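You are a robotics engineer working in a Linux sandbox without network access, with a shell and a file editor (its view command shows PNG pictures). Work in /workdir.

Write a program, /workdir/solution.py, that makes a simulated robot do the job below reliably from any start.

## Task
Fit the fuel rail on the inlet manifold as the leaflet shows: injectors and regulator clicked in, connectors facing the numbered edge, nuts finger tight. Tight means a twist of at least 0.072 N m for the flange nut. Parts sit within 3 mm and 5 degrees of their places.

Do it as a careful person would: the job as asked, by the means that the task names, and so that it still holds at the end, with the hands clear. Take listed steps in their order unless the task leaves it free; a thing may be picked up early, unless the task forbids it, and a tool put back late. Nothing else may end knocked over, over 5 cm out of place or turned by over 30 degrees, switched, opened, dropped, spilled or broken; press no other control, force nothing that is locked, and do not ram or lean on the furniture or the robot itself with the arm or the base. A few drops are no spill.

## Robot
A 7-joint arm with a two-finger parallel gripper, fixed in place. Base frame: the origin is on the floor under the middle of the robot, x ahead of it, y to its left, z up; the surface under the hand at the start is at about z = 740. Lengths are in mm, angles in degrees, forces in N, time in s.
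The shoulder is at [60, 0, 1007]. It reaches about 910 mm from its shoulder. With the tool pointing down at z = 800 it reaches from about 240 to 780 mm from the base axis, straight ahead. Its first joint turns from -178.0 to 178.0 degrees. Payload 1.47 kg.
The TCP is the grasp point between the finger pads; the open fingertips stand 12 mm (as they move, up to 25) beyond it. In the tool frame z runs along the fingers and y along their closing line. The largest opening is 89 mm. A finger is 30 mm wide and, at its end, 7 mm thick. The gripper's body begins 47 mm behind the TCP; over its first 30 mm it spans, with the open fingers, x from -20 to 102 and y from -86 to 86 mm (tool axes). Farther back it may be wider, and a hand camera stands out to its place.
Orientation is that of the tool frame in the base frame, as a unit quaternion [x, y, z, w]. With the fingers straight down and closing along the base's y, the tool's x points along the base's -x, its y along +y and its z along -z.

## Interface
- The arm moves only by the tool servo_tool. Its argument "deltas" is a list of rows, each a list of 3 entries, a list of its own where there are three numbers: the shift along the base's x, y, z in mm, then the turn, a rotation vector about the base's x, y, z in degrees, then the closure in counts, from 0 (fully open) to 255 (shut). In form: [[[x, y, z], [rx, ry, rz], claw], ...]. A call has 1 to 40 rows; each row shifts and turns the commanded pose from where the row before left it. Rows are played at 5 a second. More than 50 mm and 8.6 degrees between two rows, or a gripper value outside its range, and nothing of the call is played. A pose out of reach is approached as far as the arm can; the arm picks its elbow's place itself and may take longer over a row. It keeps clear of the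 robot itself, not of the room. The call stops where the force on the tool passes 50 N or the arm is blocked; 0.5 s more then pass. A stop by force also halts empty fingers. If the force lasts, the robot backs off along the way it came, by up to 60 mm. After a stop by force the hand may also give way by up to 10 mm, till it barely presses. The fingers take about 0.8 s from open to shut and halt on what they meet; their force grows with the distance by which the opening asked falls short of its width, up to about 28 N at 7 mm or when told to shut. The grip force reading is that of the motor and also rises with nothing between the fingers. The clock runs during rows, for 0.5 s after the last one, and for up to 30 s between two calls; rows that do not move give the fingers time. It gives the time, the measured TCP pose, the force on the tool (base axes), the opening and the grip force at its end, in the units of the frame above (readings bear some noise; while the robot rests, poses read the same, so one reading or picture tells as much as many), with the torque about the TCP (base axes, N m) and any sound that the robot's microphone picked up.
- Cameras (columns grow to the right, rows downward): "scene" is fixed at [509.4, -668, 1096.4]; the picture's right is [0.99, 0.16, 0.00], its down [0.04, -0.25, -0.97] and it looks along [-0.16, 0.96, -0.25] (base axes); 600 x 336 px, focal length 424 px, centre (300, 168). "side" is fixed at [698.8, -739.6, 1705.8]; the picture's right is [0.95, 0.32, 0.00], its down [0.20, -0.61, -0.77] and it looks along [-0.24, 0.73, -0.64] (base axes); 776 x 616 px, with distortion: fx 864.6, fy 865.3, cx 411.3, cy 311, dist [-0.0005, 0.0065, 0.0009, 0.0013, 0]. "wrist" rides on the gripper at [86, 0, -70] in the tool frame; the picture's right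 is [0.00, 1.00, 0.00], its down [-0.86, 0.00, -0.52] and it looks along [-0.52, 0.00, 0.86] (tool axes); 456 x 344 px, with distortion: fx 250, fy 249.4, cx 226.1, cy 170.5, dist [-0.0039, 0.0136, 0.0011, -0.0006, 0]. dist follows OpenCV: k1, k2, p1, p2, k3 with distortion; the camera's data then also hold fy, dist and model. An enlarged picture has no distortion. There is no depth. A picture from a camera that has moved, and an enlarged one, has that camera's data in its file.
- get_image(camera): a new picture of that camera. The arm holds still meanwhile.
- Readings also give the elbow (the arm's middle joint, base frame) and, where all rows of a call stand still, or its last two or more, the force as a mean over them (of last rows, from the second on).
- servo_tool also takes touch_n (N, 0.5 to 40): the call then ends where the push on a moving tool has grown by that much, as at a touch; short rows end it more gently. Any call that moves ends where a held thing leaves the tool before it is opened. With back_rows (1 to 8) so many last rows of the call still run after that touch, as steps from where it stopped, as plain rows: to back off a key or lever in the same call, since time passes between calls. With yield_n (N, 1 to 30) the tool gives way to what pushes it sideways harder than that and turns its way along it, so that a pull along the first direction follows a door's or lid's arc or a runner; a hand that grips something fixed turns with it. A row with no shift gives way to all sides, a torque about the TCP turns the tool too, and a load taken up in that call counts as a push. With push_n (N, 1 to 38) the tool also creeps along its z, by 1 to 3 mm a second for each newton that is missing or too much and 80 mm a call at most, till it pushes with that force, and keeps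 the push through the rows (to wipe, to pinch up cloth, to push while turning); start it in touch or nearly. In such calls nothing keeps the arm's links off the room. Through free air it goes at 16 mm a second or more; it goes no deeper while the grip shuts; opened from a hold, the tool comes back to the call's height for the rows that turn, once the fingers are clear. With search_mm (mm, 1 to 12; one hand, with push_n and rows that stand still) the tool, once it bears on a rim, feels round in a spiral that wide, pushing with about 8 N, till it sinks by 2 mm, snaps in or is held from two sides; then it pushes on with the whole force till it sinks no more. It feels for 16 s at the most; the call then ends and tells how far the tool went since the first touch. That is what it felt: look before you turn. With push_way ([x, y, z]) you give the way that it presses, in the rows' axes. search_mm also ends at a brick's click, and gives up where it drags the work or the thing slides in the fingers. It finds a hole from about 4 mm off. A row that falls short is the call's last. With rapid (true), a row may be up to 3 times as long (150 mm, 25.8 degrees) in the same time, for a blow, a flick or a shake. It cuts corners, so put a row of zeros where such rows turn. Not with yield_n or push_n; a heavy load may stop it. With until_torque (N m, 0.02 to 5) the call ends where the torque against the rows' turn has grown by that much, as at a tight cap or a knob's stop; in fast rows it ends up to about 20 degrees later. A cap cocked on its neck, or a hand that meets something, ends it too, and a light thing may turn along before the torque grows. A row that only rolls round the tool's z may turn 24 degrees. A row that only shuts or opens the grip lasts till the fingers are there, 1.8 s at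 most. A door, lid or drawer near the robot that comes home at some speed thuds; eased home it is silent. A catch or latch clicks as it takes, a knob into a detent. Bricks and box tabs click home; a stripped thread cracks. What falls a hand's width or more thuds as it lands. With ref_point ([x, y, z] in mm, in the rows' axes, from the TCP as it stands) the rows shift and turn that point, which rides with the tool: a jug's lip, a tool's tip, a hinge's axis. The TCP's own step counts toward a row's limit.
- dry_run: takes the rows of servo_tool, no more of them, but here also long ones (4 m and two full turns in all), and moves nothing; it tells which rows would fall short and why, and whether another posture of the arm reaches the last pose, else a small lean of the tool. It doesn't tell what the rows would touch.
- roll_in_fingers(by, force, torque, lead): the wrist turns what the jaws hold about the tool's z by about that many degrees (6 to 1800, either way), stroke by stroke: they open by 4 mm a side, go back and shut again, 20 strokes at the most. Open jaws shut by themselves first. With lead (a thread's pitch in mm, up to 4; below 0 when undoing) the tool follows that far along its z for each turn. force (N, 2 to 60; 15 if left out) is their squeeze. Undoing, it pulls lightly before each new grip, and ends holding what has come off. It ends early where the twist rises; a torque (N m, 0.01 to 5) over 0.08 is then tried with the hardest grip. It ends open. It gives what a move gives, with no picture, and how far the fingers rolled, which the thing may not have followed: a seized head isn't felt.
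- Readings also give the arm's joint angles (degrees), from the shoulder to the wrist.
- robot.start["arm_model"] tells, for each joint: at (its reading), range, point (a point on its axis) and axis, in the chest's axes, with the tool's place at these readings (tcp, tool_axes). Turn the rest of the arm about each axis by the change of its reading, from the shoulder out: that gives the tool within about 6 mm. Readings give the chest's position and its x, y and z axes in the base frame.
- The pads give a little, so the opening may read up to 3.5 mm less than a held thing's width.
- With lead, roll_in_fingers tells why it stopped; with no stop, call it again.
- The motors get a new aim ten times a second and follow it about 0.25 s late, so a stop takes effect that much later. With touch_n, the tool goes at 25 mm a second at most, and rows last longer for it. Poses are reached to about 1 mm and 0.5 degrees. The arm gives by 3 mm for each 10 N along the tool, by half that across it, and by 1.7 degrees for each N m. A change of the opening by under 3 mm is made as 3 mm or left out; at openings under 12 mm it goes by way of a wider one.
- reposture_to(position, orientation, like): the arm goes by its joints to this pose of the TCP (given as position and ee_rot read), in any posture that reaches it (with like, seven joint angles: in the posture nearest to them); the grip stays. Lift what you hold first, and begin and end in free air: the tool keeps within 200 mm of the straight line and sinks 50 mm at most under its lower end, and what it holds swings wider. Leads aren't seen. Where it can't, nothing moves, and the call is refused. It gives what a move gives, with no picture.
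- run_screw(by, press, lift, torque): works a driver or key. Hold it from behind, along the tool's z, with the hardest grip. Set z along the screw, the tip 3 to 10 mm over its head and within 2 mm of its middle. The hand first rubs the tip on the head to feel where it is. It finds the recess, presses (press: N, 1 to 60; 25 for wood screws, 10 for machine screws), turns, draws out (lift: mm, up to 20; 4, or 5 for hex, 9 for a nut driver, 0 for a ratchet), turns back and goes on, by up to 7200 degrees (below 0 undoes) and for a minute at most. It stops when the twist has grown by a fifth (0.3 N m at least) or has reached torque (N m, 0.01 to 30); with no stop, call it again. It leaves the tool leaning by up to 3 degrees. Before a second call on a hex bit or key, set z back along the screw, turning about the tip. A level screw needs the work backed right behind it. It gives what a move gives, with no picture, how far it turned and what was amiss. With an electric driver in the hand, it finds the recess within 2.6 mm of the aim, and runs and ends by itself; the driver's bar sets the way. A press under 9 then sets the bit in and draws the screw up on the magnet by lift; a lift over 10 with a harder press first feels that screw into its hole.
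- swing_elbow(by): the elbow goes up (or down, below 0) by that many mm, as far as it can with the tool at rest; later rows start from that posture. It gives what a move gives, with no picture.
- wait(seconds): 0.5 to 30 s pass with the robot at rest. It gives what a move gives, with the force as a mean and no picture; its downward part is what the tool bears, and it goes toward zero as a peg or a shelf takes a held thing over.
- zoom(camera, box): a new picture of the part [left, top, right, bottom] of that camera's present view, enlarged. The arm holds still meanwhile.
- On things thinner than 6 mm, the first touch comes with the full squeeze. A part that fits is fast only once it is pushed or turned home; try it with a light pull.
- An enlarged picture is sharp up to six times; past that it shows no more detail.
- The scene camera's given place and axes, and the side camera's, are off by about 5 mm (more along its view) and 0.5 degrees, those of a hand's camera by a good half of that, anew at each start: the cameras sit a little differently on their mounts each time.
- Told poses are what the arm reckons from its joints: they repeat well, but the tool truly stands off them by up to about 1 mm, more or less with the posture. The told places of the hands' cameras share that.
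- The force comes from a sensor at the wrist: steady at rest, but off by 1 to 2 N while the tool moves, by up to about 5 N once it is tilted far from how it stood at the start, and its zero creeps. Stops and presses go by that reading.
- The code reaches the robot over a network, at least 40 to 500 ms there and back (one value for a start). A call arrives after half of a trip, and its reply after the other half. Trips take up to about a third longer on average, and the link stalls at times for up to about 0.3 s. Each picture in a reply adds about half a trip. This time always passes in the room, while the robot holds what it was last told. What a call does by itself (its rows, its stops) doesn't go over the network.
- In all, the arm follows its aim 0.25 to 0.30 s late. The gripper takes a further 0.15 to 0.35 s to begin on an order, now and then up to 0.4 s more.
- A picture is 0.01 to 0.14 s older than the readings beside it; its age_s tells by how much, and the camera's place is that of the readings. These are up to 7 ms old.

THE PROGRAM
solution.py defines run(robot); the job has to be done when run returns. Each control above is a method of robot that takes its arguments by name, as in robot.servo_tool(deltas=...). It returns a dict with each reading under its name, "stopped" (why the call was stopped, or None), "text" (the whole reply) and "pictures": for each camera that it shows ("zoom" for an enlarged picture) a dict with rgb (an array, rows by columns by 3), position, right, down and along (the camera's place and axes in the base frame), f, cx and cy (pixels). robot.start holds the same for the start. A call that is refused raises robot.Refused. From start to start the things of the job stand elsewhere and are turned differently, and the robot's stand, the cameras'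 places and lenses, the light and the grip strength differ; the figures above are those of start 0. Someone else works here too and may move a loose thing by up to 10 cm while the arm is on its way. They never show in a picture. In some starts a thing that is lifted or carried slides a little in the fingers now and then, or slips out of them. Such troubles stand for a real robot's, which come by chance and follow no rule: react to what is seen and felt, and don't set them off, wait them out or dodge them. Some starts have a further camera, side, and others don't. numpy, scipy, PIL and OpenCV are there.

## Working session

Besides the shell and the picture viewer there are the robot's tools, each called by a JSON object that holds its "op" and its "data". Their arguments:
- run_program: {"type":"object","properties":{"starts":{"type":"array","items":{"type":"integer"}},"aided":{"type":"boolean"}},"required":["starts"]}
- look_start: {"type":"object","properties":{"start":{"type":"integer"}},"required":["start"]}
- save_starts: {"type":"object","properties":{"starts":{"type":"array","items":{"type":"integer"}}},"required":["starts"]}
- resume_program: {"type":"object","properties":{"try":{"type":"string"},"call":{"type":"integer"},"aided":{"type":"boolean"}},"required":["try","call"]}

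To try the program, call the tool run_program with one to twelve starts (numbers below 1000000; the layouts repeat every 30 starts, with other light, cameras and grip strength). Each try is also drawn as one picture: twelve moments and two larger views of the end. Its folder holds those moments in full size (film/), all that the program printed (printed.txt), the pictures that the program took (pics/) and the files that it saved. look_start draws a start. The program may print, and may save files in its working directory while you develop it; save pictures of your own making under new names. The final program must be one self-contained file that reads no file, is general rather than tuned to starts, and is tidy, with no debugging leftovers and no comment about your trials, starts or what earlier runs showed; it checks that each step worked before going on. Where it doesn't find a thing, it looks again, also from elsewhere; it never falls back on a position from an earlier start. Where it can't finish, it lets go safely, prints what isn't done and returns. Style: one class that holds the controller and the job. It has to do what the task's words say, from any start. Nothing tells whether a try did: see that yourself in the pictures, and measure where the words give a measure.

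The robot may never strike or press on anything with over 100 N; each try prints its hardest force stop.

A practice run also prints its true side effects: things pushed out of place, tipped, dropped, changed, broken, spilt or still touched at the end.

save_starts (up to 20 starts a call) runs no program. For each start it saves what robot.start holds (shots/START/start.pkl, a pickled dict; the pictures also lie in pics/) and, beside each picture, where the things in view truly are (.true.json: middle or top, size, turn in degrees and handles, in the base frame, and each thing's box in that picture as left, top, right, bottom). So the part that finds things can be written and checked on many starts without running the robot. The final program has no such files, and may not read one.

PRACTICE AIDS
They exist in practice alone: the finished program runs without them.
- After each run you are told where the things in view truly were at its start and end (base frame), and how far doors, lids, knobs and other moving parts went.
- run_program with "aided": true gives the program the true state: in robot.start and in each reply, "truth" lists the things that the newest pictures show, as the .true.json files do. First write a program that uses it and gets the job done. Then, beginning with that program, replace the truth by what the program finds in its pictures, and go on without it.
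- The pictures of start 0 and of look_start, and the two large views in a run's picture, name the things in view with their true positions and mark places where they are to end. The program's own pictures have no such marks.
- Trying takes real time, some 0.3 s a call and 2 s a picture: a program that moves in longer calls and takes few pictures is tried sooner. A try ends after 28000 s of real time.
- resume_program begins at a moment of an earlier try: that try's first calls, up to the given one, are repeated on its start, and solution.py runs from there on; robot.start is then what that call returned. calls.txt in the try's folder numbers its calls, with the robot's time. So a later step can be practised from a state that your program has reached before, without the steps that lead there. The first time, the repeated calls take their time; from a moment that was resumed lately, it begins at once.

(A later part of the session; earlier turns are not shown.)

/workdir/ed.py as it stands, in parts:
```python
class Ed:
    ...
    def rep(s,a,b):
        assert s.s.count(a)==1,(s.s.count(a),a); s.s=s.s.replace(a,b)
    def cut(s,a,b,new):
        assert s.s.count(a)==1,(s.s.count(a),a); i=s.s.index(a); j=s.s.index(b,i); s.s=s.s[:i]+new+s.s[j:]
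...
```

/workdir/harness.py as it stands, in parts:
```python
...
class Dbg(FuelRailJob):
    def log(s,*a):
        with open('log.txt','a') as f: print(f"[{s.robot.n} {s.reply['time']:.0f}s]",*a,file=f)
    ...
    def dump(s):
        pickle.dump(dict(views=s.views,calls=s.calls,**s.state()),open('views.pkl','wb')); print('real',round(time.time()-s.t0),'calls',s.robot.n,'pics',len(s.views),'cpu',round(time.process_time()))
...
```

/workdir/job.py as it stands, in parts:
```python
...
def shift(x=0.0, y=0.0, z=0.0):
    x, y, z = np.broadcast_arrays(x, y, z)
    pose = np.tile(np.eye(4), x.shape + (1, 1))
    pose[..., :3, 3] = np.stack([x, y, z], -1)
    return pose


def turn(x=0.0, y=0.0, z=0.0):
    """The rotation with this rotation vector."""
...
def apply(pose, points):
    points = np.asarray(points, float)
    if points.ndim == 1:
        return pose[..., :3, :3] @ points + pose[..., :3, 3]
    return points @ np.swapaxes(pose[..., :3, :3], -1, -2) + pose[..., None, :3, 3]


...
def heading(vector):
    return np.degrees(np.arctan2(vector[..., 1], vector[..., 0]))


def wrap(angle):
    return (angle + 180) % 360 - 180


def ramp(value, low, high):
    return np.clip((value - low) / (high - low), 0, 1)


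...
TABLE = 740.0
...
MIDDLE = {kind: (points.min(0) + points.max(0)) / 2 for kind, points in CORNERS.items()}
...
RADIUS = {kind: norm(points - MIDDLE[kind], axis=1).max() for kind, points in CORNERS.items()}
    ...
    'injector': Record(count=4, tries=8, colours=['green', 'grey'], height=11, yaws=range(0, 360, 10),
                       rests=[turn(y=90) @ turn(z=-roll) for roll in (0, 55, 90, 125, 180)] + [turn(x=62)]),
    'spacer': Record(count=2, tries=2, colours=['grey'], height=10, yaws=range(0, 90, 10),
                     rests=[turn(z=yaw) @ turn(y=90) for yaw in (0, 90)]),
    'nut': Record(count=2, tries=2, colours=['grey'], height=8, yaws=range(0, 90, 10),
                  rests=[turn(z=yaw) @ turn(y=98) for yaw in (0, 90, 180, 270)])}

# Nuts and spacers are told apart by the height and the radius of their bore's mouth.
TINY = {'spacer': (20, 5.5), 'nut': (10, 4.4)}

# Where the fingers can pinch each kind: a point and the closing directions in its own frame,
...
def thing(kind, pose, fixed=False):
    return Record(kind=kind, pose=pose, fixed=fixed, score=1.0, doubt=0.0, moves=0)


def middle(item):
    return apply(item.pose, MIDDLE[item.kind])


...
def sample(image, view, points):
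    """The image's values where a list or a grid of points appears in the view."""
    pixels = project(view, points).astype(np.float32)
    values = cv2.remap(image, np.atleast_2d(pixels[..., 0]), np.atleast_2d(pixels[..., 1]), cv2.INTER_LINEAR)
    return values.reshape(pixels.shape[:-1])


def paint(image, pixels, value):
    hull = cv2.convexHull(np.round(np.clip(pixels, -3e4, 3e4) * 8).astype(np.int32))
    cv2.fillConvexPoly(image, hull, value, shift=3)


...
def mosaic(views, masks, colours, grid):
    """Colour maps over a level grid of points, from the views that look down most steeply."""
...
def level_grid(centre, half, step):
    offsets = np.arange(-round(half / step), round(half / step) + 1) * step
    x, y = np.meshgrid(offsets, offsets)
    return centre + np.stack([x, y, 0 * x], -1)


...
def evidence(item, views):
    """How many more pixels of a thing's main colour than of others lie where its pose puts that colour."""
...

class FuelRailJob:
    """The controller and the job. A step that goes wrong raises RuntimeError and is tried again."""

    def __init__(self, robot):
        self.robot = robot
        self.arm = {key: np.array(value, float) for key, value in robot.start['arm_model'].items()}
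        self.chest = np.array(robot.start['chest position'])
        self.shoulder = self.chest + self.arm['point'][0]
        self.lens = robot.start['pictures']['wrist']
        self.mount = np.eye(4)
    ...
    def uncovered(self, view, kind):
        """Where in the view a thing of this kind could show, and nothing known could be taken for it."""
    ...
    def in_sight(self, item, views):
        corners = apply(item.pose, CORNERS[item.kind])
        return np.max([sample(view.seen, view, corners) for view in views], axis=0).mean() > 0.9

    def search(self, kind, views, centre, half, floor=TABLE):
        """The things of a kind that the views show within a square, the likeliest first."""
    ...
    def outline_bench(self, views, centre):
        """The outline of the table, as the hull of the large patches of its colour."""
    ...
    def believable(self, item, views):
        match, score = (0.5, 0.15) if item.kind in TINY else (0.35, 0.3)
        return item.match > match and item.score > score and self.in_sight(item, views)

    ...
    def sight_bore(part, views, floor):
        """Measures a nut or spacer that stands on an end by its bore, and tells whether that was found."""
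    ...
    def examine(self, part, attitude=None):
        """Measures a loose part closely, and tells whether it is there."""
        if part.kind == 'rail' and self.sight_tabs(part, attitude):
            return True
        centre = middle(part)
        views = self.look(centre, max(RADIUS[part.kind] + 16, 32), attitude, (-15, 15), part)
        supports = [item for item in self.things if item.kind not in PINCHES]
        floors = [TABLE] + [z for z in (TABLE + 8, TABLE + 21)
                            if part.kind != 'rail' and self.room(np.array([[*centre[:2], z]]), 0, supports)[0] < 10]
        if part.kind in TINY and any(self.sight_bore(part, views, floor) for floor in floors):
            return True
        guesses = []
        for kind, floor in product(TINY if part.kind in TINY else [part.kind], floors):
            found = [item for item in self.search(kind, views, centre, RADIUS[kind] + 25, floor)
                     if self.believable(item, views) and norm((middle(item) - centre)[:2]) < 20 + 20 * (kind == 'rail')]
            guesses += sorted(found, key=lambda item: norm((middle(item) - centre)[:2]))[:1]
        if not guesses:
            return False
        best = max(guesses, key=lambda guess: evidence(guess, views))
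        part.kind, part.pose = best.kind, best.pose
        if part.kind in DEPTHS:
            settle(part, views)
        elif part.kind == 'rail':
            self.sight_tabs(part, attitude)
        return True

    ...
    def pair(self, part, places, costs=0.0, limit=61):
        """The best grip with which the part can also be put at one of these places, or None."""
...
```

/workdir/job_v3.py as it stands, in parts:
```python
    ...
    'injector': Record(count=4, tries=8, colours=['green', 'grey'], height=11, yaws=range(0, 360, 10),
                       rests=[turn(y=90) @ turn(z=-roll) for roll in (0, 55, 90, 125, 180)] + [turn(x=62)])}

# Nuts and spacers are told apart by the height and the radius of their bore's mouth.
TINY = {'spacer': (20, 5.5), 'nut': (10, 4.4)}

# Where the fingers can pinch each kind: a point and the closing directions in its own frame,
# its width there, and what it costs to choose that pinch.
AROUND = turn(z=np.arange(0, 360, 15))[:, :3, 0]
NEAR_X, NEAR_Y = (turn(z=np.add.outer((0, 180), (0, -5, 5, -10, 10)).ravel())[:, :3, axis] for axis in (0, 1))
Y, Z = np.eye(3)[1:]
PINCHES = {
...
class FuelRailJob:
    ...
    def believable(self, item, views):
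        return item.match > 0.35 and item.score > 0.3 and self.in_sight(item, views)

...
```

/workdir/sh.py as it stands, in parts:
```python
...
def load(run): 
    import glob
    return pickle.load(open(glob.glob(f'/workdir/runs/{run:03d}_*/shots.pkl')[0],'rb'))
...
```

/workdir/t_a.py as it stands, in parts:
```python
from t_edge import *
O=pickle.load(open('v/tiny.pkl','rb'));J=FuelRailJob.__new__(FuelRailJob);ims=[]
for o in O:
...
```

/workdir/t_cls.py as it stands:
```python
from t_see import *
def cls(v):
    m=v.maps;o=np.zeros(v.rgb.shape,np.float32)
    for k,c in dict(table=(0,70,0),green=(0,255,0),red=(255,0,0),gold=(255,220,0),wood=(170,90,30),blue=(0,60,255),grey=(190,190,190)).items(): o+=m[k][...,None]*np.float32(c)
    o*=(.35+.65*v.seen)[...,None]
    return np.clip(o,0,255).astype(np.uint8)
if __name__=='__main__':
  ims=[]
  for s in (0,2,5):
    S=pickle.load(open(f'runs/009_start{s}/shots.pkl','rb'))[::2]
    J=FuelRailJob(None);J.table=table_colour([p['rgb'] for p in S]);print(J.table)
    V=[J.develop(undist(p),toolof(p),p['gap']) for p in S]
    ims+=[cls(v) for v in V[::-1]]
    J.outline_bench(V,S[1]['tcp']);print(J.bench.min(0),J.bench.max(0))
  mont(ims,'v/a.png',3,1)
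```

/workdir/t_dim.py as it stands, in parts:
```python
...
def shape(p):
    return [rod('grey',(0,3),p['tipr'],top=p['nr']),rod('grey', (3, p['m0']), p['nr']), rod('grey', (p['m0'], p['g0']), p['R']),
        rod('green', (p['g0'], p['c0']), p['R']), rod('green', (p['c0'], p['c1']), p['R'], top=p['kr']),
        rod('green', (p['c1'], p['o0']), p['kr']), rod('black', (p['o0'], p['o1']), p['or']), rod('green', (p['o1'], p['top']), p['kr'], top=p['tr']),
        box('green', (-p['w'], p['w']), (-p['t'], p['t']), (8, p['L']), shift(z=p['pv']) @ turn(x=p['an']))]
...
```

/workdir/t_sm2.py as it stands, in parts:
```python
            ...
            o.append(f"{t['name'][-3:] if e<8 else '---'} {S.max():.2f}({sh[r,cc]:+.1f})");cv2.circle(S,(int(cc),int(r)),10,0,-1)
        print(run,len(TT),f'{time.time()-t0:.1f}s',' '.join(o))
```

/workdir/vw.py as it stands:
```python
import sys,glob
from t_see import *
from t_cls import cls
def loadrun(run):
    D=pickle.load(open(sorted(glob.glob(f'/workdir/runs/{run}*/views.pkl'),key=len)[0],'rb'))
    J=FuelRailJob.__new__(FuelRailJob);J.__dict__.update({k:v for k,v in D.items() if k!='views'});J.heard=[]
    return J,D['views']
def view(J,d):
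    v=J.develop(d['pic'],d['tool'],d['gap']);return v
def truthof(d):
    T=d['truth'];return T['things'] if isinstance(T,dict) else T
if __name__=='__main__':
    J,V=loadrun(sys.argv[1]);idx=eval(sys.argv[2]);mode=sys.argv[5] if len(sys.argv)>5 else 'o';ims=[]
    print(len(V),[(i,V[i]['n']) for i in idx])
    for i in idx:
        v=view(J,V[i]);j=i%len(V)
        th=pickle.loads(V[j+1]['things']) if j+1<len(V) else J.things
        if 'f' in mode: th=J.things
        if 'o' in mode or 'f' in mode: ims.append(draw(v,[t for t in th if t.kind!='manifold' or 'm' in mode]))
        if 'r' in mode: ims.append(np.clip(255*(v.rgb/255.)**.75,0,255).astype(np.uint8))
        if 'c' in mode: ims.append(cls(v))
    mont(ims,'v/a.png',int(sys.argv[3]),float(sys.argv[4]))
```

View /workdir/v/a.png

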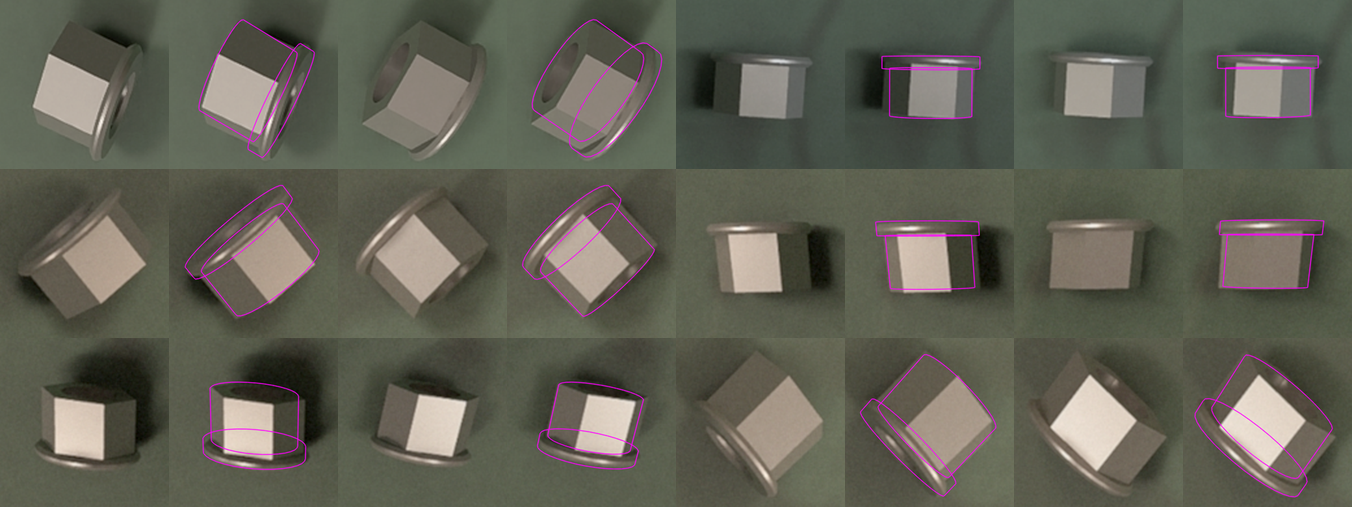

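```bash
cd /workdir; cat > t_edge.py <<'E'
from vw import *
import job
C=float(sys.argv[1]) if len(sys.argv)>1 else .08
# A spacer or nut on its side: the height of its axis, and its prisms as (from, to, radius, facets that face up).
ON_SIDE = {'spacer': (9.5, [(0, 20, 9.5, 12)]), 'nut': (6.6, [(0, 2, 8.2, 12), (2, 10, 7.6, 3)])}
def on_side(kind, views, centre, floor):
    """The pose in which a nut or spacer on its side best explains the edges near a point."""
    height, prisms = ON_SIDE[kind]
    edges = []
    for start, end, radius, facets in prisms:
        arcs = [apply(turn(z=np.linspace(90, 270, facets + 1)), (radius, 0, z)) for z in (start, end)]
        edges += [pair for arc in arcs for pair in zip(arc, arc[1:])] + list(zip(*arcs))[::1 if facets == 3 else facets]
    marks = np.vstack([np.linspace([a, a + (b - a) / 99], [b, b + (b - a) / 99], round(norm(b - a) * 2), endpoint=False) for a, b in edges])
    step, size = 0.4, 40
    centre = np.array([centre[0], centre[1], floor + height])
    grid = level_grid(centre, 36, step)
    poses = shift(*centre) @ turn(z=np.arange(0, 360, 6)) @ turn(y=90) @ shift(*-MIDDLE[kind])
    scores = 0
    for view in views:
        image = cv2.GaussianBlur(np.log(sample(view.maps['light'], view, grid) + 10), (0, 0), 0.8)
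        down, right = np.gradient(image, step)
        slopes = (right + 1j * down) ** 2
        slopes = cv2.GaussianBlur(np.float32(np.dstack([slopes.real, slopes.imag]) / (abs(slopes) + C ** 2)[..., None]), (0, 0), 0.8)
        eye, maps = view.pose[:3, 3], []
        for pose in poses:
            rays = apply(pose, marks) - eye
            points, ahead = np.swapaxes(eye - centre + rays * (centre[2] - eye[2]) / rays[..., 2:], 0, 1)
            template = np.zeros((2 * size + 1, 2 * size + 1, 2), np.float32)
            columns, rows = np.clip(np.int32(np.round(points[:, :2].T / step)) + size, 0, 2 * size)
            np.add.at(template, (rows, columns), -turn(z=2 * heading(ahead - points))[:, :2, 0] / len(points))
            maps.append(cv2.matchTemplate(slopes, template, cv2.TM_CCORR))
        scores += np.array(maps) / len(views)
    best, row, column = np.unravel_index(scores.argmax(), scores.shape)
    item = thing(kind, shift(*grid[row + size, column + size] - centre) @ poses[best])
    item.score = scores.max()
    return item
if __name__=='__main__':
  O=pickle.load(open('v/tiny.pkl','rb'));J=FuelRailJob.__new__(FuelRailJob);neg=[];up=[]
  for o in O:
    t=o['t']
    if (t and t['tilt']!=90 and len(up)>10) or (len(sys.argv)>2 and not(t and t['tilt']==90)): continue
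    J.mount,J.table=o['mount'],o['table'];W=[view(J,d) for d in o['D']]
    t0=time.time();R=[(on_side(k,W,o['c'],f),f) for k in TINY for f in (TABLE,TABLE+8,TABLE+21)]
    b,f=max(R,key=lambda r:r[0].score)
    if t and t['tilt']==90: print(o['run'][:3]+o['run'][9:],o['n'],t['name'][-6:],t['centre'][2],b.kind,np.round(middle(b)-t['centre'],1),round(wrap(2*(heading(b.pose[:3,2])-t['yaw']+90))/2),[round(r[0].score.item(),2) for r in R],f'{time.time()-t0:.1f}',flush=True)
    elif t: up.append(round(b.score.item(),2))
    else: neg.append((round(b.score.item(),2),b.kind[0],o['run'][:3]+o['run'][9:],o['n']))
  print(sorted(up)[::-1]);print(sorted(neg)[::-1][:14])
E
timeout 560 python3 t_edge.py .08
```

```text
0200 161 spacer 749.0 spacer [-0.8  0.2  0.5] 3 [0.63, 0.32, 0.31, 0.31, 0.28, 0.26] 2.1
02012 172 spacer 749.0 spacer [-1.2 -0.2  0.5] -3 [0.62, 0.44, 0.31, 0.3, 0.29, 0.3] 1.9
0203 190 ge nut 746.0 nut [1.2 0.6 0.6] 2 [0.24, 0.24, 0.26, 0.43, 0.23, 0.2] 2.0
0207 155 spacer 749.0 spacer [0.  1.  0.5] -1 [0.68, 0.32, 0.29, 0.34, 0.31, 0.25] 2.0
0210 540 spacer 749.0 spacer [-0.4 -0.5  0.5] 3 [0.6, 0.36, 0.29, 0.27, 0.28, 0.29] 2.1
0210 771 ge nut 747.0 nut [-1.4 -0.3 -0.4] -3 [0.28, 0.28, 0.29, 0.42, 0.34, 0.26] 2.2
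02112 453 spacer 749.0 spacer [-0.4  0.   0.5] -1 [0.72, 0.35, 0.32, 0.33, 0.32, 0.28] 2.1
02112 487 spacer 749.0 spacer [-0.5 -0.3  0.5] -1 [0.7, 0.35, 0.31, 0.35, 0.32, 0.28] 2.2
02112 589 spacer 749.0 spacer [-0.3  0.7  0.5] 1 [0.71, 0.34, 0.32, 0.34, 0.32, 0.3] 2.0
02112 777 spacer 749.0 spacer [-0.4  0.9  0.5] 1 [0.7, 0.33, 0.32, 0.34, 0.31, 0.29] 2.0
0217 481 spacer 749.0 spacer [0.3 0.5 0.5] -2 [0.65, 0.3, 0.26, 0.3, 0.28, 0.29] 2.3
0217 581 ge nut 746.0 nut [0.5 0.6 0.6] 3 [0.25, 0.25, 0.27, 0.41, 0.29, 0.29] 2.1
0217 655 ge nut 746.0 nut [0.7 0.7 0.6] 3 [0.25, 0.26, 0.27, 0.43, 0.29, 0.28] 2.0
0217 717 ge nut 746.0 nut [0.2 0.5 0.6] -3 [0.26, 0.26, 0.26, 0.43, 0.24, 0.22] 2.0
0217 722 spacer 749.0 spacer [-0.1  0.6  0.5] -2 [0.65, 0.3, 0.29, 0.3, 0.27, 0.28] 2.0
0217 818 spacer 771.0 spacer [-0.9 -0.2 -0.5] -2 [0.3, 0.29, 0.66, 0.35, 0.36, 0.35] 2.0
0217 889 ge nut 746.0 nut [0.2 0.7 0.6] 3 [0.26, 0.26, 0.25, 0.44, 0.24, 0.22] 2.0
0217 952 spacer 749.0 spacer [0.9 0.6 0.5] -2 [0.63, 0.4, 0.3, 0.28, 0.28, 0.28] 2.0
0217 971 spacer 749.0 spacer [-0.5  0.8  0.5] 1 [0.61, 0.37, 0.34, 0.4, 0.36, 0.3] 1.9
0217 1082 ge nut 747.0 nut [ 0.8 -1.  -0.4] -1 [0.28, 0.28, 0.35, 0.4, 0.32, 0.31] 2.0
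0217 1097 ge nut 747.0 nut [ 0.2  0.2 -0.4] -1 [0.22, 0.24, 0.27, 0.39, 0.23, 0.19] 2.1
0217 1140 ge nut 746.0 nut [-0.8  0.5  0.6] 1 [0.25, 0.24, 0.27, 0.42, 0.29, 0.22] 2.1
0217 1157 ge nut 746.0 nut [-0.2  1.   0.6] 2 [0.24, 0.26, 0.29, 0.5, 0.4, 0.24] 1.9
0217 1439 ge nut 746.0 nut [0.5 0.5 0.6] 29 [0.29, 0.28, 0.28, 0.44, 0.27, 0.24] 2.2
[0.34, 0.33, 0.32, 0.32, 0.31, 0.3, 0.3, 0.29, 0.29, 0.28, 0.28]
[(0.44, 's', '02112', 682), (0.4, 's', '0217', 603), (0.4, 's', '02112', 979), (0.4, 's', '02112', 924), (0.39, 's', '0217', 895), (0.39, 's', '02112', 616), (0.38, 's', '0217', 608), (0.37, 's', '02112', 611), (0.37, 'n', '02112', 1048), (0.36, 's', '0217', 1327), (0.36, 's', '02112', 740), (0.36, 'n', '0217', 1383), (0.35, 's', '0217', 1317), (0.35, 's', '0217', 813)]
```

```bash
cd /workdir; cat > t_a.py <<'E'
import t_edge
from t_edge import *
O=pickle.load(open('v/tiny.pkl','rb'));J=FuelRailJob.__new__(FuelRailJob);S=[];N=[]
for o in O:
    t=o['t']
    if t and t['tilt']==90 and t['name']=='flange nut' and o['n'] in(190,771,581,1082,1157,1439,1097) or (not t and o['n'] in(682,603,1048,1383,924)):
        J.mount,J.table=o['mount'],o['table'];(S if t else N).append((o,[view(J,d) for d in o['D']]))
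for C,P in [(.08,[(2,10,7.6,3)]),(.08,[(1.6,10,7.6,3)]),(.08,[(1.2,10,7.6,3)]),(.08,[(1.6,10,7.4,3)]),(.08,[(0,1.6,8.2,12),(1.6,10,7.6,3)]),(.08,[(0,1.6,7.8,12),(1.6,10,7.6,3)]),(.08,[(0.4,0.5,8.2,12),(1.6,10,7.6,3)]),(.15,[(0,1.6,8.2,12),(1.6,10,7.6,3)]),(.04,[(0,1.6,8.2,12),(1.6,10,7.6,3)])]:
    t_edge.C=C;ON_SIDE['nut']=(6.6,P)
    print(C,P,[round(on_side('nut',W,o['c'],TABLE).score.item(),2) for o,W in S],[round(max(on_side('nut',W,o['c'],f).score.item() for f in(740,748,761)),2) for o,W in N],flush=True)
E
python3 t_a.py
```

```text
0.08 [(2, 10, 7.6, 3)] [0.5, 0.51, 0.48, 0.44, 0.4, 0.58, 0.56] [0.33, 0.34, 0.31, 0.31, 0.32]
0.08 [(1.6, 10, 7.6, 3)] [0.52, 0.53, 0.5, 0.48, 0.44, 0.6, 0.57] [0.33, 0.35, 0.3, 0.31, 0.3]
0.08 [(1.2, 10, 7.6, 3)] [0.52, 0.53, 0.51, 0.51, 0.47, 0.6, 0.55] [0.33, 0.35, 0.29, 0.31, 0.29]
0.08 [(1.6, 10, 7.4, 3)] [0.51, 0.52, 0.49, 0.49, 0.44, 0.59, 0.56] [0.33, 0.34, 0.29, 0.31, 0.3]
0.08 [(0, 1.6, 8.2, 12), (1.6, 10, 7.6, 3)] [0.45, 0.44, 0.43, 0.45, 0.44, 0.54, 0.48] [0.3, 0.32, 0.37, 0.32, 0.36]
0.08 [(0, 1.6, 7.8, 12), (1.6, 10, 7.6, 3)] [0.44, 0.44, 0.43, 0.44, 0.45, 0.53, 0.47] [0.3, 0.32, 0.38, 0.33, 0.37]
0.08 [(0.4, 0.5, 8.2, 12), (1.6, 10, 7.6, 3)] [0.46, 0.5, 0.46, 0.48, 0.52, 0.57, 0.48] [0.32, 0.34, 0.45, 0.35, 0.39]
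0.15 [(0, 1.6, 8.2, 12), (1.6, 10, 7.6, 3)] [0.37, 0.38, 0.36, 0.38, 0.38, 0.47, 0.39] [0.24, 0.24, 0.33, 0.25, 0.28]
0.04 [(0, 1.6, 8.2, 12), (1.6, 10, 7.6, 3)] [0.51, 0.48, 0.48, 0.49, 0.49, 0.58, 0.52] [0.34, 0.36, 0.42, 0.37, 0.41]
```

```bash
cd /workdir; python3 - <<'E'
from ed import Ed
with Ed() as e:
    e.rep("""                       rests=[turn(y=90) @ turn(z=-roll) for roll in (0, 55, 90, 125, 180)] + [turn(x=62)]),
    'spacer': Record(count=2, tries=2, colours=['grey'], height=10, yaws=range(0, 90, 10),
                     rests=[turn(z=yaw) @ turn(y=90) for yaw in (0, 90)]),
    'nut': Record(count=2, tries=2, colours=['grey'], height=8, yaws=range(0, 90, 10),
                  rests=[turn(z=yaw) @ turn(y=98) for yaw in (0, 90, 180, 270)])}

# Nuts and spacers are told apart by the height and the radius of their bore's mouth.
TINY = {'spacer': (20, 5.5), 'nut': (10, 4.4)}
""","""                       rests=[turn(y=90) @ turn(z=-roll) for roll in (0, 55, 90, 125, 180)] + [turn(x=62)])}

# On an end, nuts and spacers are told apart by the height and the radius of their bore's mouth.
TINY = {'spacer': (20, 5.5), 'nut': (10, 4.4)}

# On their side, they are known by their edges: the height of the axis, the score that counts as
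# a find, and prisms (from, to, radius, facets that face up, weight).
ON_SIDE = {'spacer': (9.5, 0.5, [(0, 20, 9.5, 12, 1)]),
           'nut': (6.6, 0.4, [(0, 1.3, 8.2, 12, 0.25), (1.3, 10, 7.6, 3, 1)])}
""")
    e.rep('''class FuelRailJob:
''','''def on_side(kind, views, point, floor):
    """The nut or spacer on its side that best explains the edges near a point. From a score of 1 it is a find."""
    height, enough, prisms = ON_SIDE[kind]
    marks, weights = [], []
    for start, end, radius, facets, weight in prisms:
        first, last = (apply(turn(z=np.linspace(90, 270, facets + 1)), (radius, 0, z)) for z in (start, end))
        lengthwise = list(zip(first, last))[::1 if facets == 3 else facets]
        for a, b in [*zip(first, first[1:]), *zip(last, last[1:]), *lengthwise]:
            marks += [(mark, mark + (b - a) / 99) for mark in np.linspace(a, b, round(2 * norm(b - a)), endpoint=False)]
            weights += [weight] * (len(marks) - len(weights))
    marks, weights = np.array(marks), np.array(weights)[:, None] / sum(weights)
    step, size = 0.4, 40
    centre = np.array([point[0], point[1], floor + height])
    grid = level_grid(centre, 36, step)
    poses = shift(*centre) @ turn(z=np.arange(0, 360, 6)) @ turn(y=90) @ shift(*-MIDDLE[kind])
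    scores = np.zeros((len(poses), *np.subtract(grid.shape[:2], 2 * size)))
    for view in views:
        down, right = np.gradient(cv2.GaussianBlur(np.log(sample(view.maps['light'], view, grid) + 10), (0, 0), 0.8), step)
        slopes = (right + 1j * down) ** 2 / (right ** 2 + down ** 2 + 0.08 ** 2)
        slopes = cv2.GaussianBlur(np.float32(np.dstack([slopes.real, slopes.imag])), (0, 0), 0.8)
        eye = view.pose[:3, 3]
        for pose, score in zip(poses, scores):
            rays = apply(pose, marks) - eye
            points, ahead = np.swapaxes(eye - centre + rays * (centre[2] - eye[2]) / rays[..., 2:], 0, 1)
            columns, rows = np.clip(np.int32(np.round(points[:, :2].T / step)) + size, 0, 2 * size)
            template = np.zeros((2 * size + 1, 2 * size + 1, 2), np.float32)
            np.add.at(template, (rows, columns), -weights * turn(z=2 * heading(ahead - points))[:, :2, 0])
            score += cv2.matchTemplate(slopes, template, cv2.TM_CCORR) / len(views)
    best, row, column = np.unravel_index(scores.argmax(), scores.shape)
    item = thing(kind, shift(*grid[row + size, column + size] - centre) @ poses[best])
    item.score = scores.max() / enough
    return item


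class FuelRailJob:
''')
    e.cut("""        if part.kind in TINY and any(self.sight_bore""","""        part.kind, part.pose = best.kind, best.pose
""","""        if part.kind in TINY and any(self.sight_bore(part, views, floor) for floor in floors):
            return True
        if part.kind in TINY:
            guesses = [on_side(kind, views, centre, floor) for kind, floor in product(TINY, floors)]
            best = max((guess for guess in guesses if guess.score > 1), key=lambda guess: guess.score, default=None)
        else:
            guesses = []
            for floor in floors:
                found = [(norm((middle(item) - centre)[:2]), item) for item in self.search(part.kind, views, centre, RADIUS[part.kind] + 25, floor)
                         if self.believable(item, views)]
                guesses += [item for away, item in sorted(found, key=lambda pair: pair[0])[:1] if away < 20 + 20 * (part.kind == 'rail')]
            best = max(guesses, key=lambda guess: evidence(guess, views), default=None)
        if best is None:
            return False
""")
    e.rep("""        match, score = (0.5, 0.15) if item.kind in TINY else (0.35, 0.3)
        return item.match > match and item.score > score and self.in_sight(item, views)""","""        return item.match > 0.35 and item.score > 0.3 and self.in_sight(item, views)""")
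E
cat ed.py; grep -n "best.kind" -B22 -A8 job.py | head -60; grep -n "LOOKS\[" job.py
```

```text
class Ed:
    def __init__(s,f='job.py'): s.f=f; s.s=open(f).read()
    def rep(s,a,b):
        assert s.s.count(a)==1,(s.s.count(a),a); s.s=s.s.replace(a,b)
    def cut(s,a,b,new):
        assert s.s.count(a)==1,(s.s.count(a),a); i=s.s.index(a); j=s.s.index(b,i); s.s=s.s[:i]+new+s.s[j:]
    def __enter__(s): return s
    def __exit__(s,t,*a):
        if t is None: compile(s.s,s.f,'exec'); open(s.f,'w').write(s.s)
1052-        """Measures a loose part closely, and tells whether it is there."""
1053-        if part.kind == 'rail' and self.sight_tabs(part, attitude):
1054-            return True
1055-        centre = middle(part)
1056-        views = self.look(centre, max(RADIUS[part.kind] + 16, 32), attitude, (-15, 15), part)
1057-        supports = [item for item in self.things if item.kind not in PINCHES]
1058-        floors = [TABLE] + [z for z in (TABLE + 8, TABLE + 21)
1059-                            if part.kind != 'rail' and self.room(np.array([[*centre[:2], z]]), 0, supports)[0] < 10]
1060-        if part.kind in TINY and any(self.sight_bore(part, views, floor) for floor in floors):
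1061-            return True
1062-        if part.kind in TINY:
1063-            guesses = [on_side(kind, views, centre, floor) for kind, floor in product(TINY, floors)]
1064-            best = max((guess for guess in guesses if guess.score > 1), key=lambda guess: guess.score, default=None)
1065-        else:
1066-            guesses = []
1067-            for floor in floors:
1068-                found = [(norm((middle(item) - centre)[:2]), item) for item in self.search(part.kind, views, centre, RADIUS[part.kind] + 25, floor)
1069-                         if self.believable(item, views)]
1070-                guesses += [item for away, item in sorted(found, key=lambda pair: pair[0])[:1] if away < 20 + 20 * (part.kind == 'rail')]
1071-            best = max(guesses, key=lambda guess: evidence(guess, views), default=None)
1072-        if best is None:
1073-            return False
1074:        part.kind, part.pose = best.kind, best.pose
1075-        if part.kind in DEPTHS:
1076-            settle(part, views)
1077-        elif part.kind == 'rail':
1078-            self.sight_tabs(part, attitude)
1079-        return True
1080-
1081-    def standing(self, kind, pose, attitude=None):
1082-        """The injector or regulator that stands about at this pose, measured closely, or None."""
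326:    colours = LOOKS[kind].colours
386:    colours = colours or LOOKS[item.kind].colours
434:    colour = LOOKS[item.kind].colours[0]
827:        look = LOOKS[kind]
895:            self.things += sorted(found, key=lambda item: item.doubt)[:LOOKS[kind].count - len(self.all_of(kind, True))]
1090:        colours = LOOKS[kind].colours[:1]
```

```bash
cd /workdir; cat t_sm.py; cat > t_sp_data.py <<'E'
from vw import *
import re,os
out=[]
for run in sorted(os.listdir('runs')):
    if run[:3]<'018' or not os.path.exists(f'runs/{run}/views.pkl'): continue
    txt=open(f'runs/{run}/log.txt').read()
    J,V=loadrun(run);ns=[int(n) for n in re.findall(r'\[(\d+) \d+s\] survey',txt)]
    if run[:3]<'020': ns=ns[:1]
    elif len(ns)>7: ns=[ns[i] for i in np.linspace(1,len(ns)-1,7).astype(int)]
    for n in ns:
        k=max(i for i,d in enumerate(V) if d['n']<=n);D=V[k-6:k+1]
        if not D[-1]['truth']: continue
        J.things=pickle.loads(V[k+1]['things']) if k+1<len(V) else J.things
        J.things=[t for t in J.things if t.fixed or t.kind not in TINY]
        W=[view(J,d) for d in D];c=J.manifold.pose[:3,3]
        T={tuple(t['centre']):t for d in D for t in truthof(d) if t['name'] in('flange nut','rail spacer') and t['centre'][2]<800}
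        grid=level_grid(np.array([c[0],c[1],TABLE+12]),750,1.5)
        M=mosaic(W,[J.uncovered(v,'nut') for v in W],['grey','grey tint','light','table','wood','blue'],grid)
        J.outline_bench(W,c);x0,y0=J.bench.min(0);x1,y1=J.bench.max(0)
        cols=np.flatnonzero((grid[0,:,0]>x0-20)&(grid[0,:,0]<x1+20));rows=np.flatnonzero((grid[:,0,1]>y0-20)&(grid[:,0,1]<y1+20));sl=np.s_[rows[0]:rows[-1],cols[0]:cols[-1]]
        out.append(dict(run=run,n=n,M={k:np.float16(v[sl]) for k,v in M.items()},o=grid[sl][0,0],T=list(T.values()),bench=J.bench,man=J.manifold.pose))
pickle.dump(out,open('v/sp.pkl','wb'));print(len(out))
E
time python3 t_sp_data.py; ls -la v/sp.pkl
```

```text
from vw import *
from harness import desc,r1
def surveys(run):
    J,V=loadrun(run);k=[i for i,d in enumerate(V) if abs(d['tool'][2,3]-1060)<4 and d['pic']['f']<300]
    for a in range(0,len(k)-6,7):
        g=k[a:a+7]
        if g[-1]-g[0]!=6: continue
        W=[view(J,V[i]) for i in g];T=list({(t['name'],tuple(t['centre'])):t for i in g for t in truthof(V[i])}.values())
        J.things=pickle.loads(V[g[-1]+1]['things']) if g[-1]+1<len(V) else J.things
        yield J,W,T
if __name__=='__main__':
  ims=[]
  for run in ['015_start3','015_start7','015_start12','015_start9']:
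    J,W,T=next(surveys(run))
    for t in T:
        if t['name'] in('flange nut','rail spacer'):
            c=np.array(t['centre']);g=level_grid(c,30,.5)
            for v in W: v.maps.update(r=v.rgb[...,0].astype(np.float32),g=v.rgb[...,1].astype(np.float32),b=v.rgb[...,2].astype(np.float32))
            m=mosaic(W,[v.seen for v in W],['r','g','b','grey','table'],g)
            ims.append(np.vstack([np.clip(255*(np.dstack([m['r'],m['g'],m['b']])/255)**.7,0,255),np.dstack([m['grey']*255,m['table']*120+m['grey']*135,m['grey']*255])]).astype(np.uint8))
  mont(ims,'v/a.png',16,.85)
40
-rw-r--r-- 1 agent agent 254272773 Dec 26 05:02 v/sp.pkl
real	1m38.725s
user	1m36.258s
sys	0m6.837s
```

```bash
cd /workdir; cat > t_sp.py <<'E'
from vw import *
O=pickle.load(open('v/sp.pkl','rb'))
def around(image, radius, step=1.5):
    offsets = np.int32(np.round(radius / step * turn(z=np.arange(16) * 22.5)[:, :2, 0]))
    return np.array([np.roll(image, offset, (0, 1)) for offset in offsets])
def variants(maps,step=1.5):
    light, tint = (cv2.GaussianBlur(image, (0, 0), 1 / step) for image in (np.log(maps['light'] + 5), maps['grey tint']))
    L14,T14=around(light,14),around(tint,14)
    def con(r,k=4):
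        b=around(light,r)-L14
        c=np.minimum(abs(b),.4)+3*np.clip(around(tint,r)-T14,0,.25)
        return np.sort(c,axis=0)[k]*ramp(around(maps['grey'],r).mean(0),.2,.7)
    base=around(maps['table']+maps['wood']+maps['blue'],15).mean(0);g=around(maps['grey'],15).mean(0)
    bare0,bare1=ramp(base,.15,.55),ramp(base+.3*g,.15,.55)
    c6,c3=con(6),con(3)
    c31=con(3,1);c62=con(6,2)
    return {'old':c6*bare0,'cur':c6*bare1,'max63':np.maximum(c6,c3)*bare1,'max6,31':np.maximum(c6,c31)*bare1,'mean':(c6+c3)/2*bare1,'m62,31':np.maximum(c62,c31)*bare1}
R={}
for o in O:
    M={k:np.float32(v) for k,v in o['M'].items()};h,w=M['grey'].shape
    xy=np.stack(np.meshgrid(np.arange(w),np.arange(h)),-1)*1.5+o['o'][:2]
    onb=np.zeros((h,w),np.float32);paint(onb,(o['bench']-o['o'][:2])/1.5,1)
    for name,S in variants(M).items():
        S=S*onb;r=R.setdefault(name,dict(t={},f=[]))
        tr=[]
        for t in o['T']:
            d=norm(xy-t['centre'][:2],axis=2)
            if (d<8).any(): tr.append((t,S[d<8].max()))
            S[d<18]=0
        F=[]
        for k in range(30):
            p=np.unravel_index(S.argmax(),S.shape);F.append(S[p]);S[norm(xy-xy[p],axis=2)<15]=0
        r['f'].append(F[:3])
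        for t,s in tr: r['t'].setdefault((t['name'][-3:],t['tilt'] if t['tilt']==90 else 0,t['centre'][2]>753),[]).append((s,sum(f>s for f in F)))
for name,r in R.items():
    print(name,'false',np.round(np.percentile(np.array(r['f'])[:,0],[50,90,100]),2))
    for k,v in sorted(r['t'].items()): v=np.array(v);print('    ',k,len(v),np.round(np.percentile(v[:,0],[0,10,50]),2),'rank',sorted(np.int32(v[:,1]).tolist())[::-1][:10])
E
time python3 t_sp.py
```

```text
old false [0.4  0.45 0.47]
     ('cer', 0, False) 37 [0.44 0.57 0.74] rank [0, 0, 0, 0, 0, 0, 0, 0, 0, 0]
     ('cer', 0, True) 6 [0.29 0.3  0.46] rank [9, 6, 1, 0, 0, 0]
     ('cer', 90, False) 18 [0.55 0.57 0.69] rank [0, 0, 0, 0, 0, 0, 0, 0, 0, 0]
     ('cer', 90, True) 2 [0.1  0.11 0.15] rank [30, 15]
     ('nut', 0, False) 66 [0.43 0.74 0.82] rank [1, 0, 0, 0, 0, 0, 0, 0, 0, 0]
     ('nut', 90, False) 6 [0.36 0.36 0.39] rank [2, 2, 2, 0, 0, 0]
cur false [0.45 0.5  0.53]
     ('cer', 0, False) 37 [0.44 0.57 0.74] rank [0, 0, 0, 0, 0, 0, 0, 0, 0, 0]
     ('cer', 0, True) 6 [0.29 0.3  0.46] rank [15, 15, 3, 0, 0, 0]
     ('cer', 90, False) 18 [0.55 0.57 0.69] rank [0, 0, 0, 0, 0, 0, 0, 0, 0, 0]
     ('cer', 90, True) 2 [0.1  0.11 0.15] rank [30, 30]
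     ('nut', 0, False) 66 [0.44 0.74 0.82] rank [1, 0, 0, 0, 0, 0, 0, 0, 0, 0]
     ('nut', 90, False) 6 [0.36 0.36 0.39] rank [7, 6, 5, 4, 0, 0]
max63 false [0.65 0.72 0.74]
     ('cer', 0, False) 37 [0.66 0.76 0.85] rank [2, 0, 0, 0, 0, 0, 0, 0, 0, 0]
     ('cer', 0, True) 6 [0.4  0.4  0.51] rank [14, 8, 5, 5, 3, 2]
     ('cer', 90, False) 18 [0.63 0.64 0.74] rank [1, 0, 0, 0, 0, 0, 0, 0, 0, 0]
     ('cer', 90, True) 2 [0.18 0.2  0.29] rank [30, 11]
     ('nut', 0, False) 66 [0.56 0.75 0.85] rank [5, 0, 0, 0, 0, 0, 0, 0, 0, 0]
     ('nut', 90, False) 6 [0.73 0.73 0.76] rank [0, 0, 0, 0, 0, 0]
max6,31 false [0.63 0.69 0.71]
     ('cer', 0, False) 37 [0.55 0.67 0.82] rank [2, 2, 1, 0, 0, 0, 0, 0, 0, 0]
     ('cer', 0, True) 6 [0.3  0.34 0.46] rank [28, 18, 7, 4, 1, 1]
     ('cer', 90, False) 18 [0.56 0.59 0.69] rank [1, 1, 0, 0, 0, 0, 0, 0, 0, 0]
     ('cer', 90, True) 2 [0.13 0.14 0.17] rank [30, 30]
     ('nut', 0, False) 66 [0.47 0.74 0.82] rank [5, 3, 0, 0, 0, 0, 0, 0, 0, 0]
     ('nut', 90, False) 6 [0.69 0.7  0.72] rank [0, 0, 0, 0, 0, 0]
mean false [0.45 0.5  0.52]
     ('cer', 0, False) 37 [0.58 0.61 0.77] rank [0, 0, 0, 0, 0, 0, 0, 0, 0, 0]
     ('cer', 0, True) 6 [0.27 0.29 0.44] rank [30, 23, 1, 0, 0, 0]
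     ('cer', 90, False) 18 [0.56 0.57 0.66] rank [0, 0, 0, 0, 0, 0, 0, 0, 0, 0]
     ('cer', 90, True) 2 [0.13 0.14 0.21] rank [30, 13]
     ('nut', 0, False) 66 [0.49 0.7  0.78] rank [0, 0, 0, 0, 0, 0, 0, 0, 0, 0]
     ('nut', 90, False) 6 [0.54 0.55 0.57] rank [0, 0, 0, 0, 0, 0]
m62,31 false [0.63 0.69 0.71]
     ('cer', 0, False) 37 [0.49 0.67 0.81] rank [3, 3, 1, 0, 0, 0, 0, 0, 0, 0]
     ('cer', 0, True) 6 [0.27 0.33 0.4 ] rank [24, 15, 10, 5, 4, 3]
     ('cer', 90, False) 18 [0.49 0.53 0.65] rank [1, 1, 1, 1, 1, 1, 0, 0, 0, 0]
     ('cer', 90, True) 2 [0.13 0.13 0.13] rank [30, 30]
     ('nut', 0, False) 66 [0.47 0.72 0.8 ] rank [4, 4, 0, 0, 0, 0, 0, 0, 0, 0]
     ('nut', 90, False) 6 [0.69 0.7  0.72] rank [0, 0, 0, 0, 0, 0]
real	2m12.094s
user	2m3.417s
sys	0m7.518s
```

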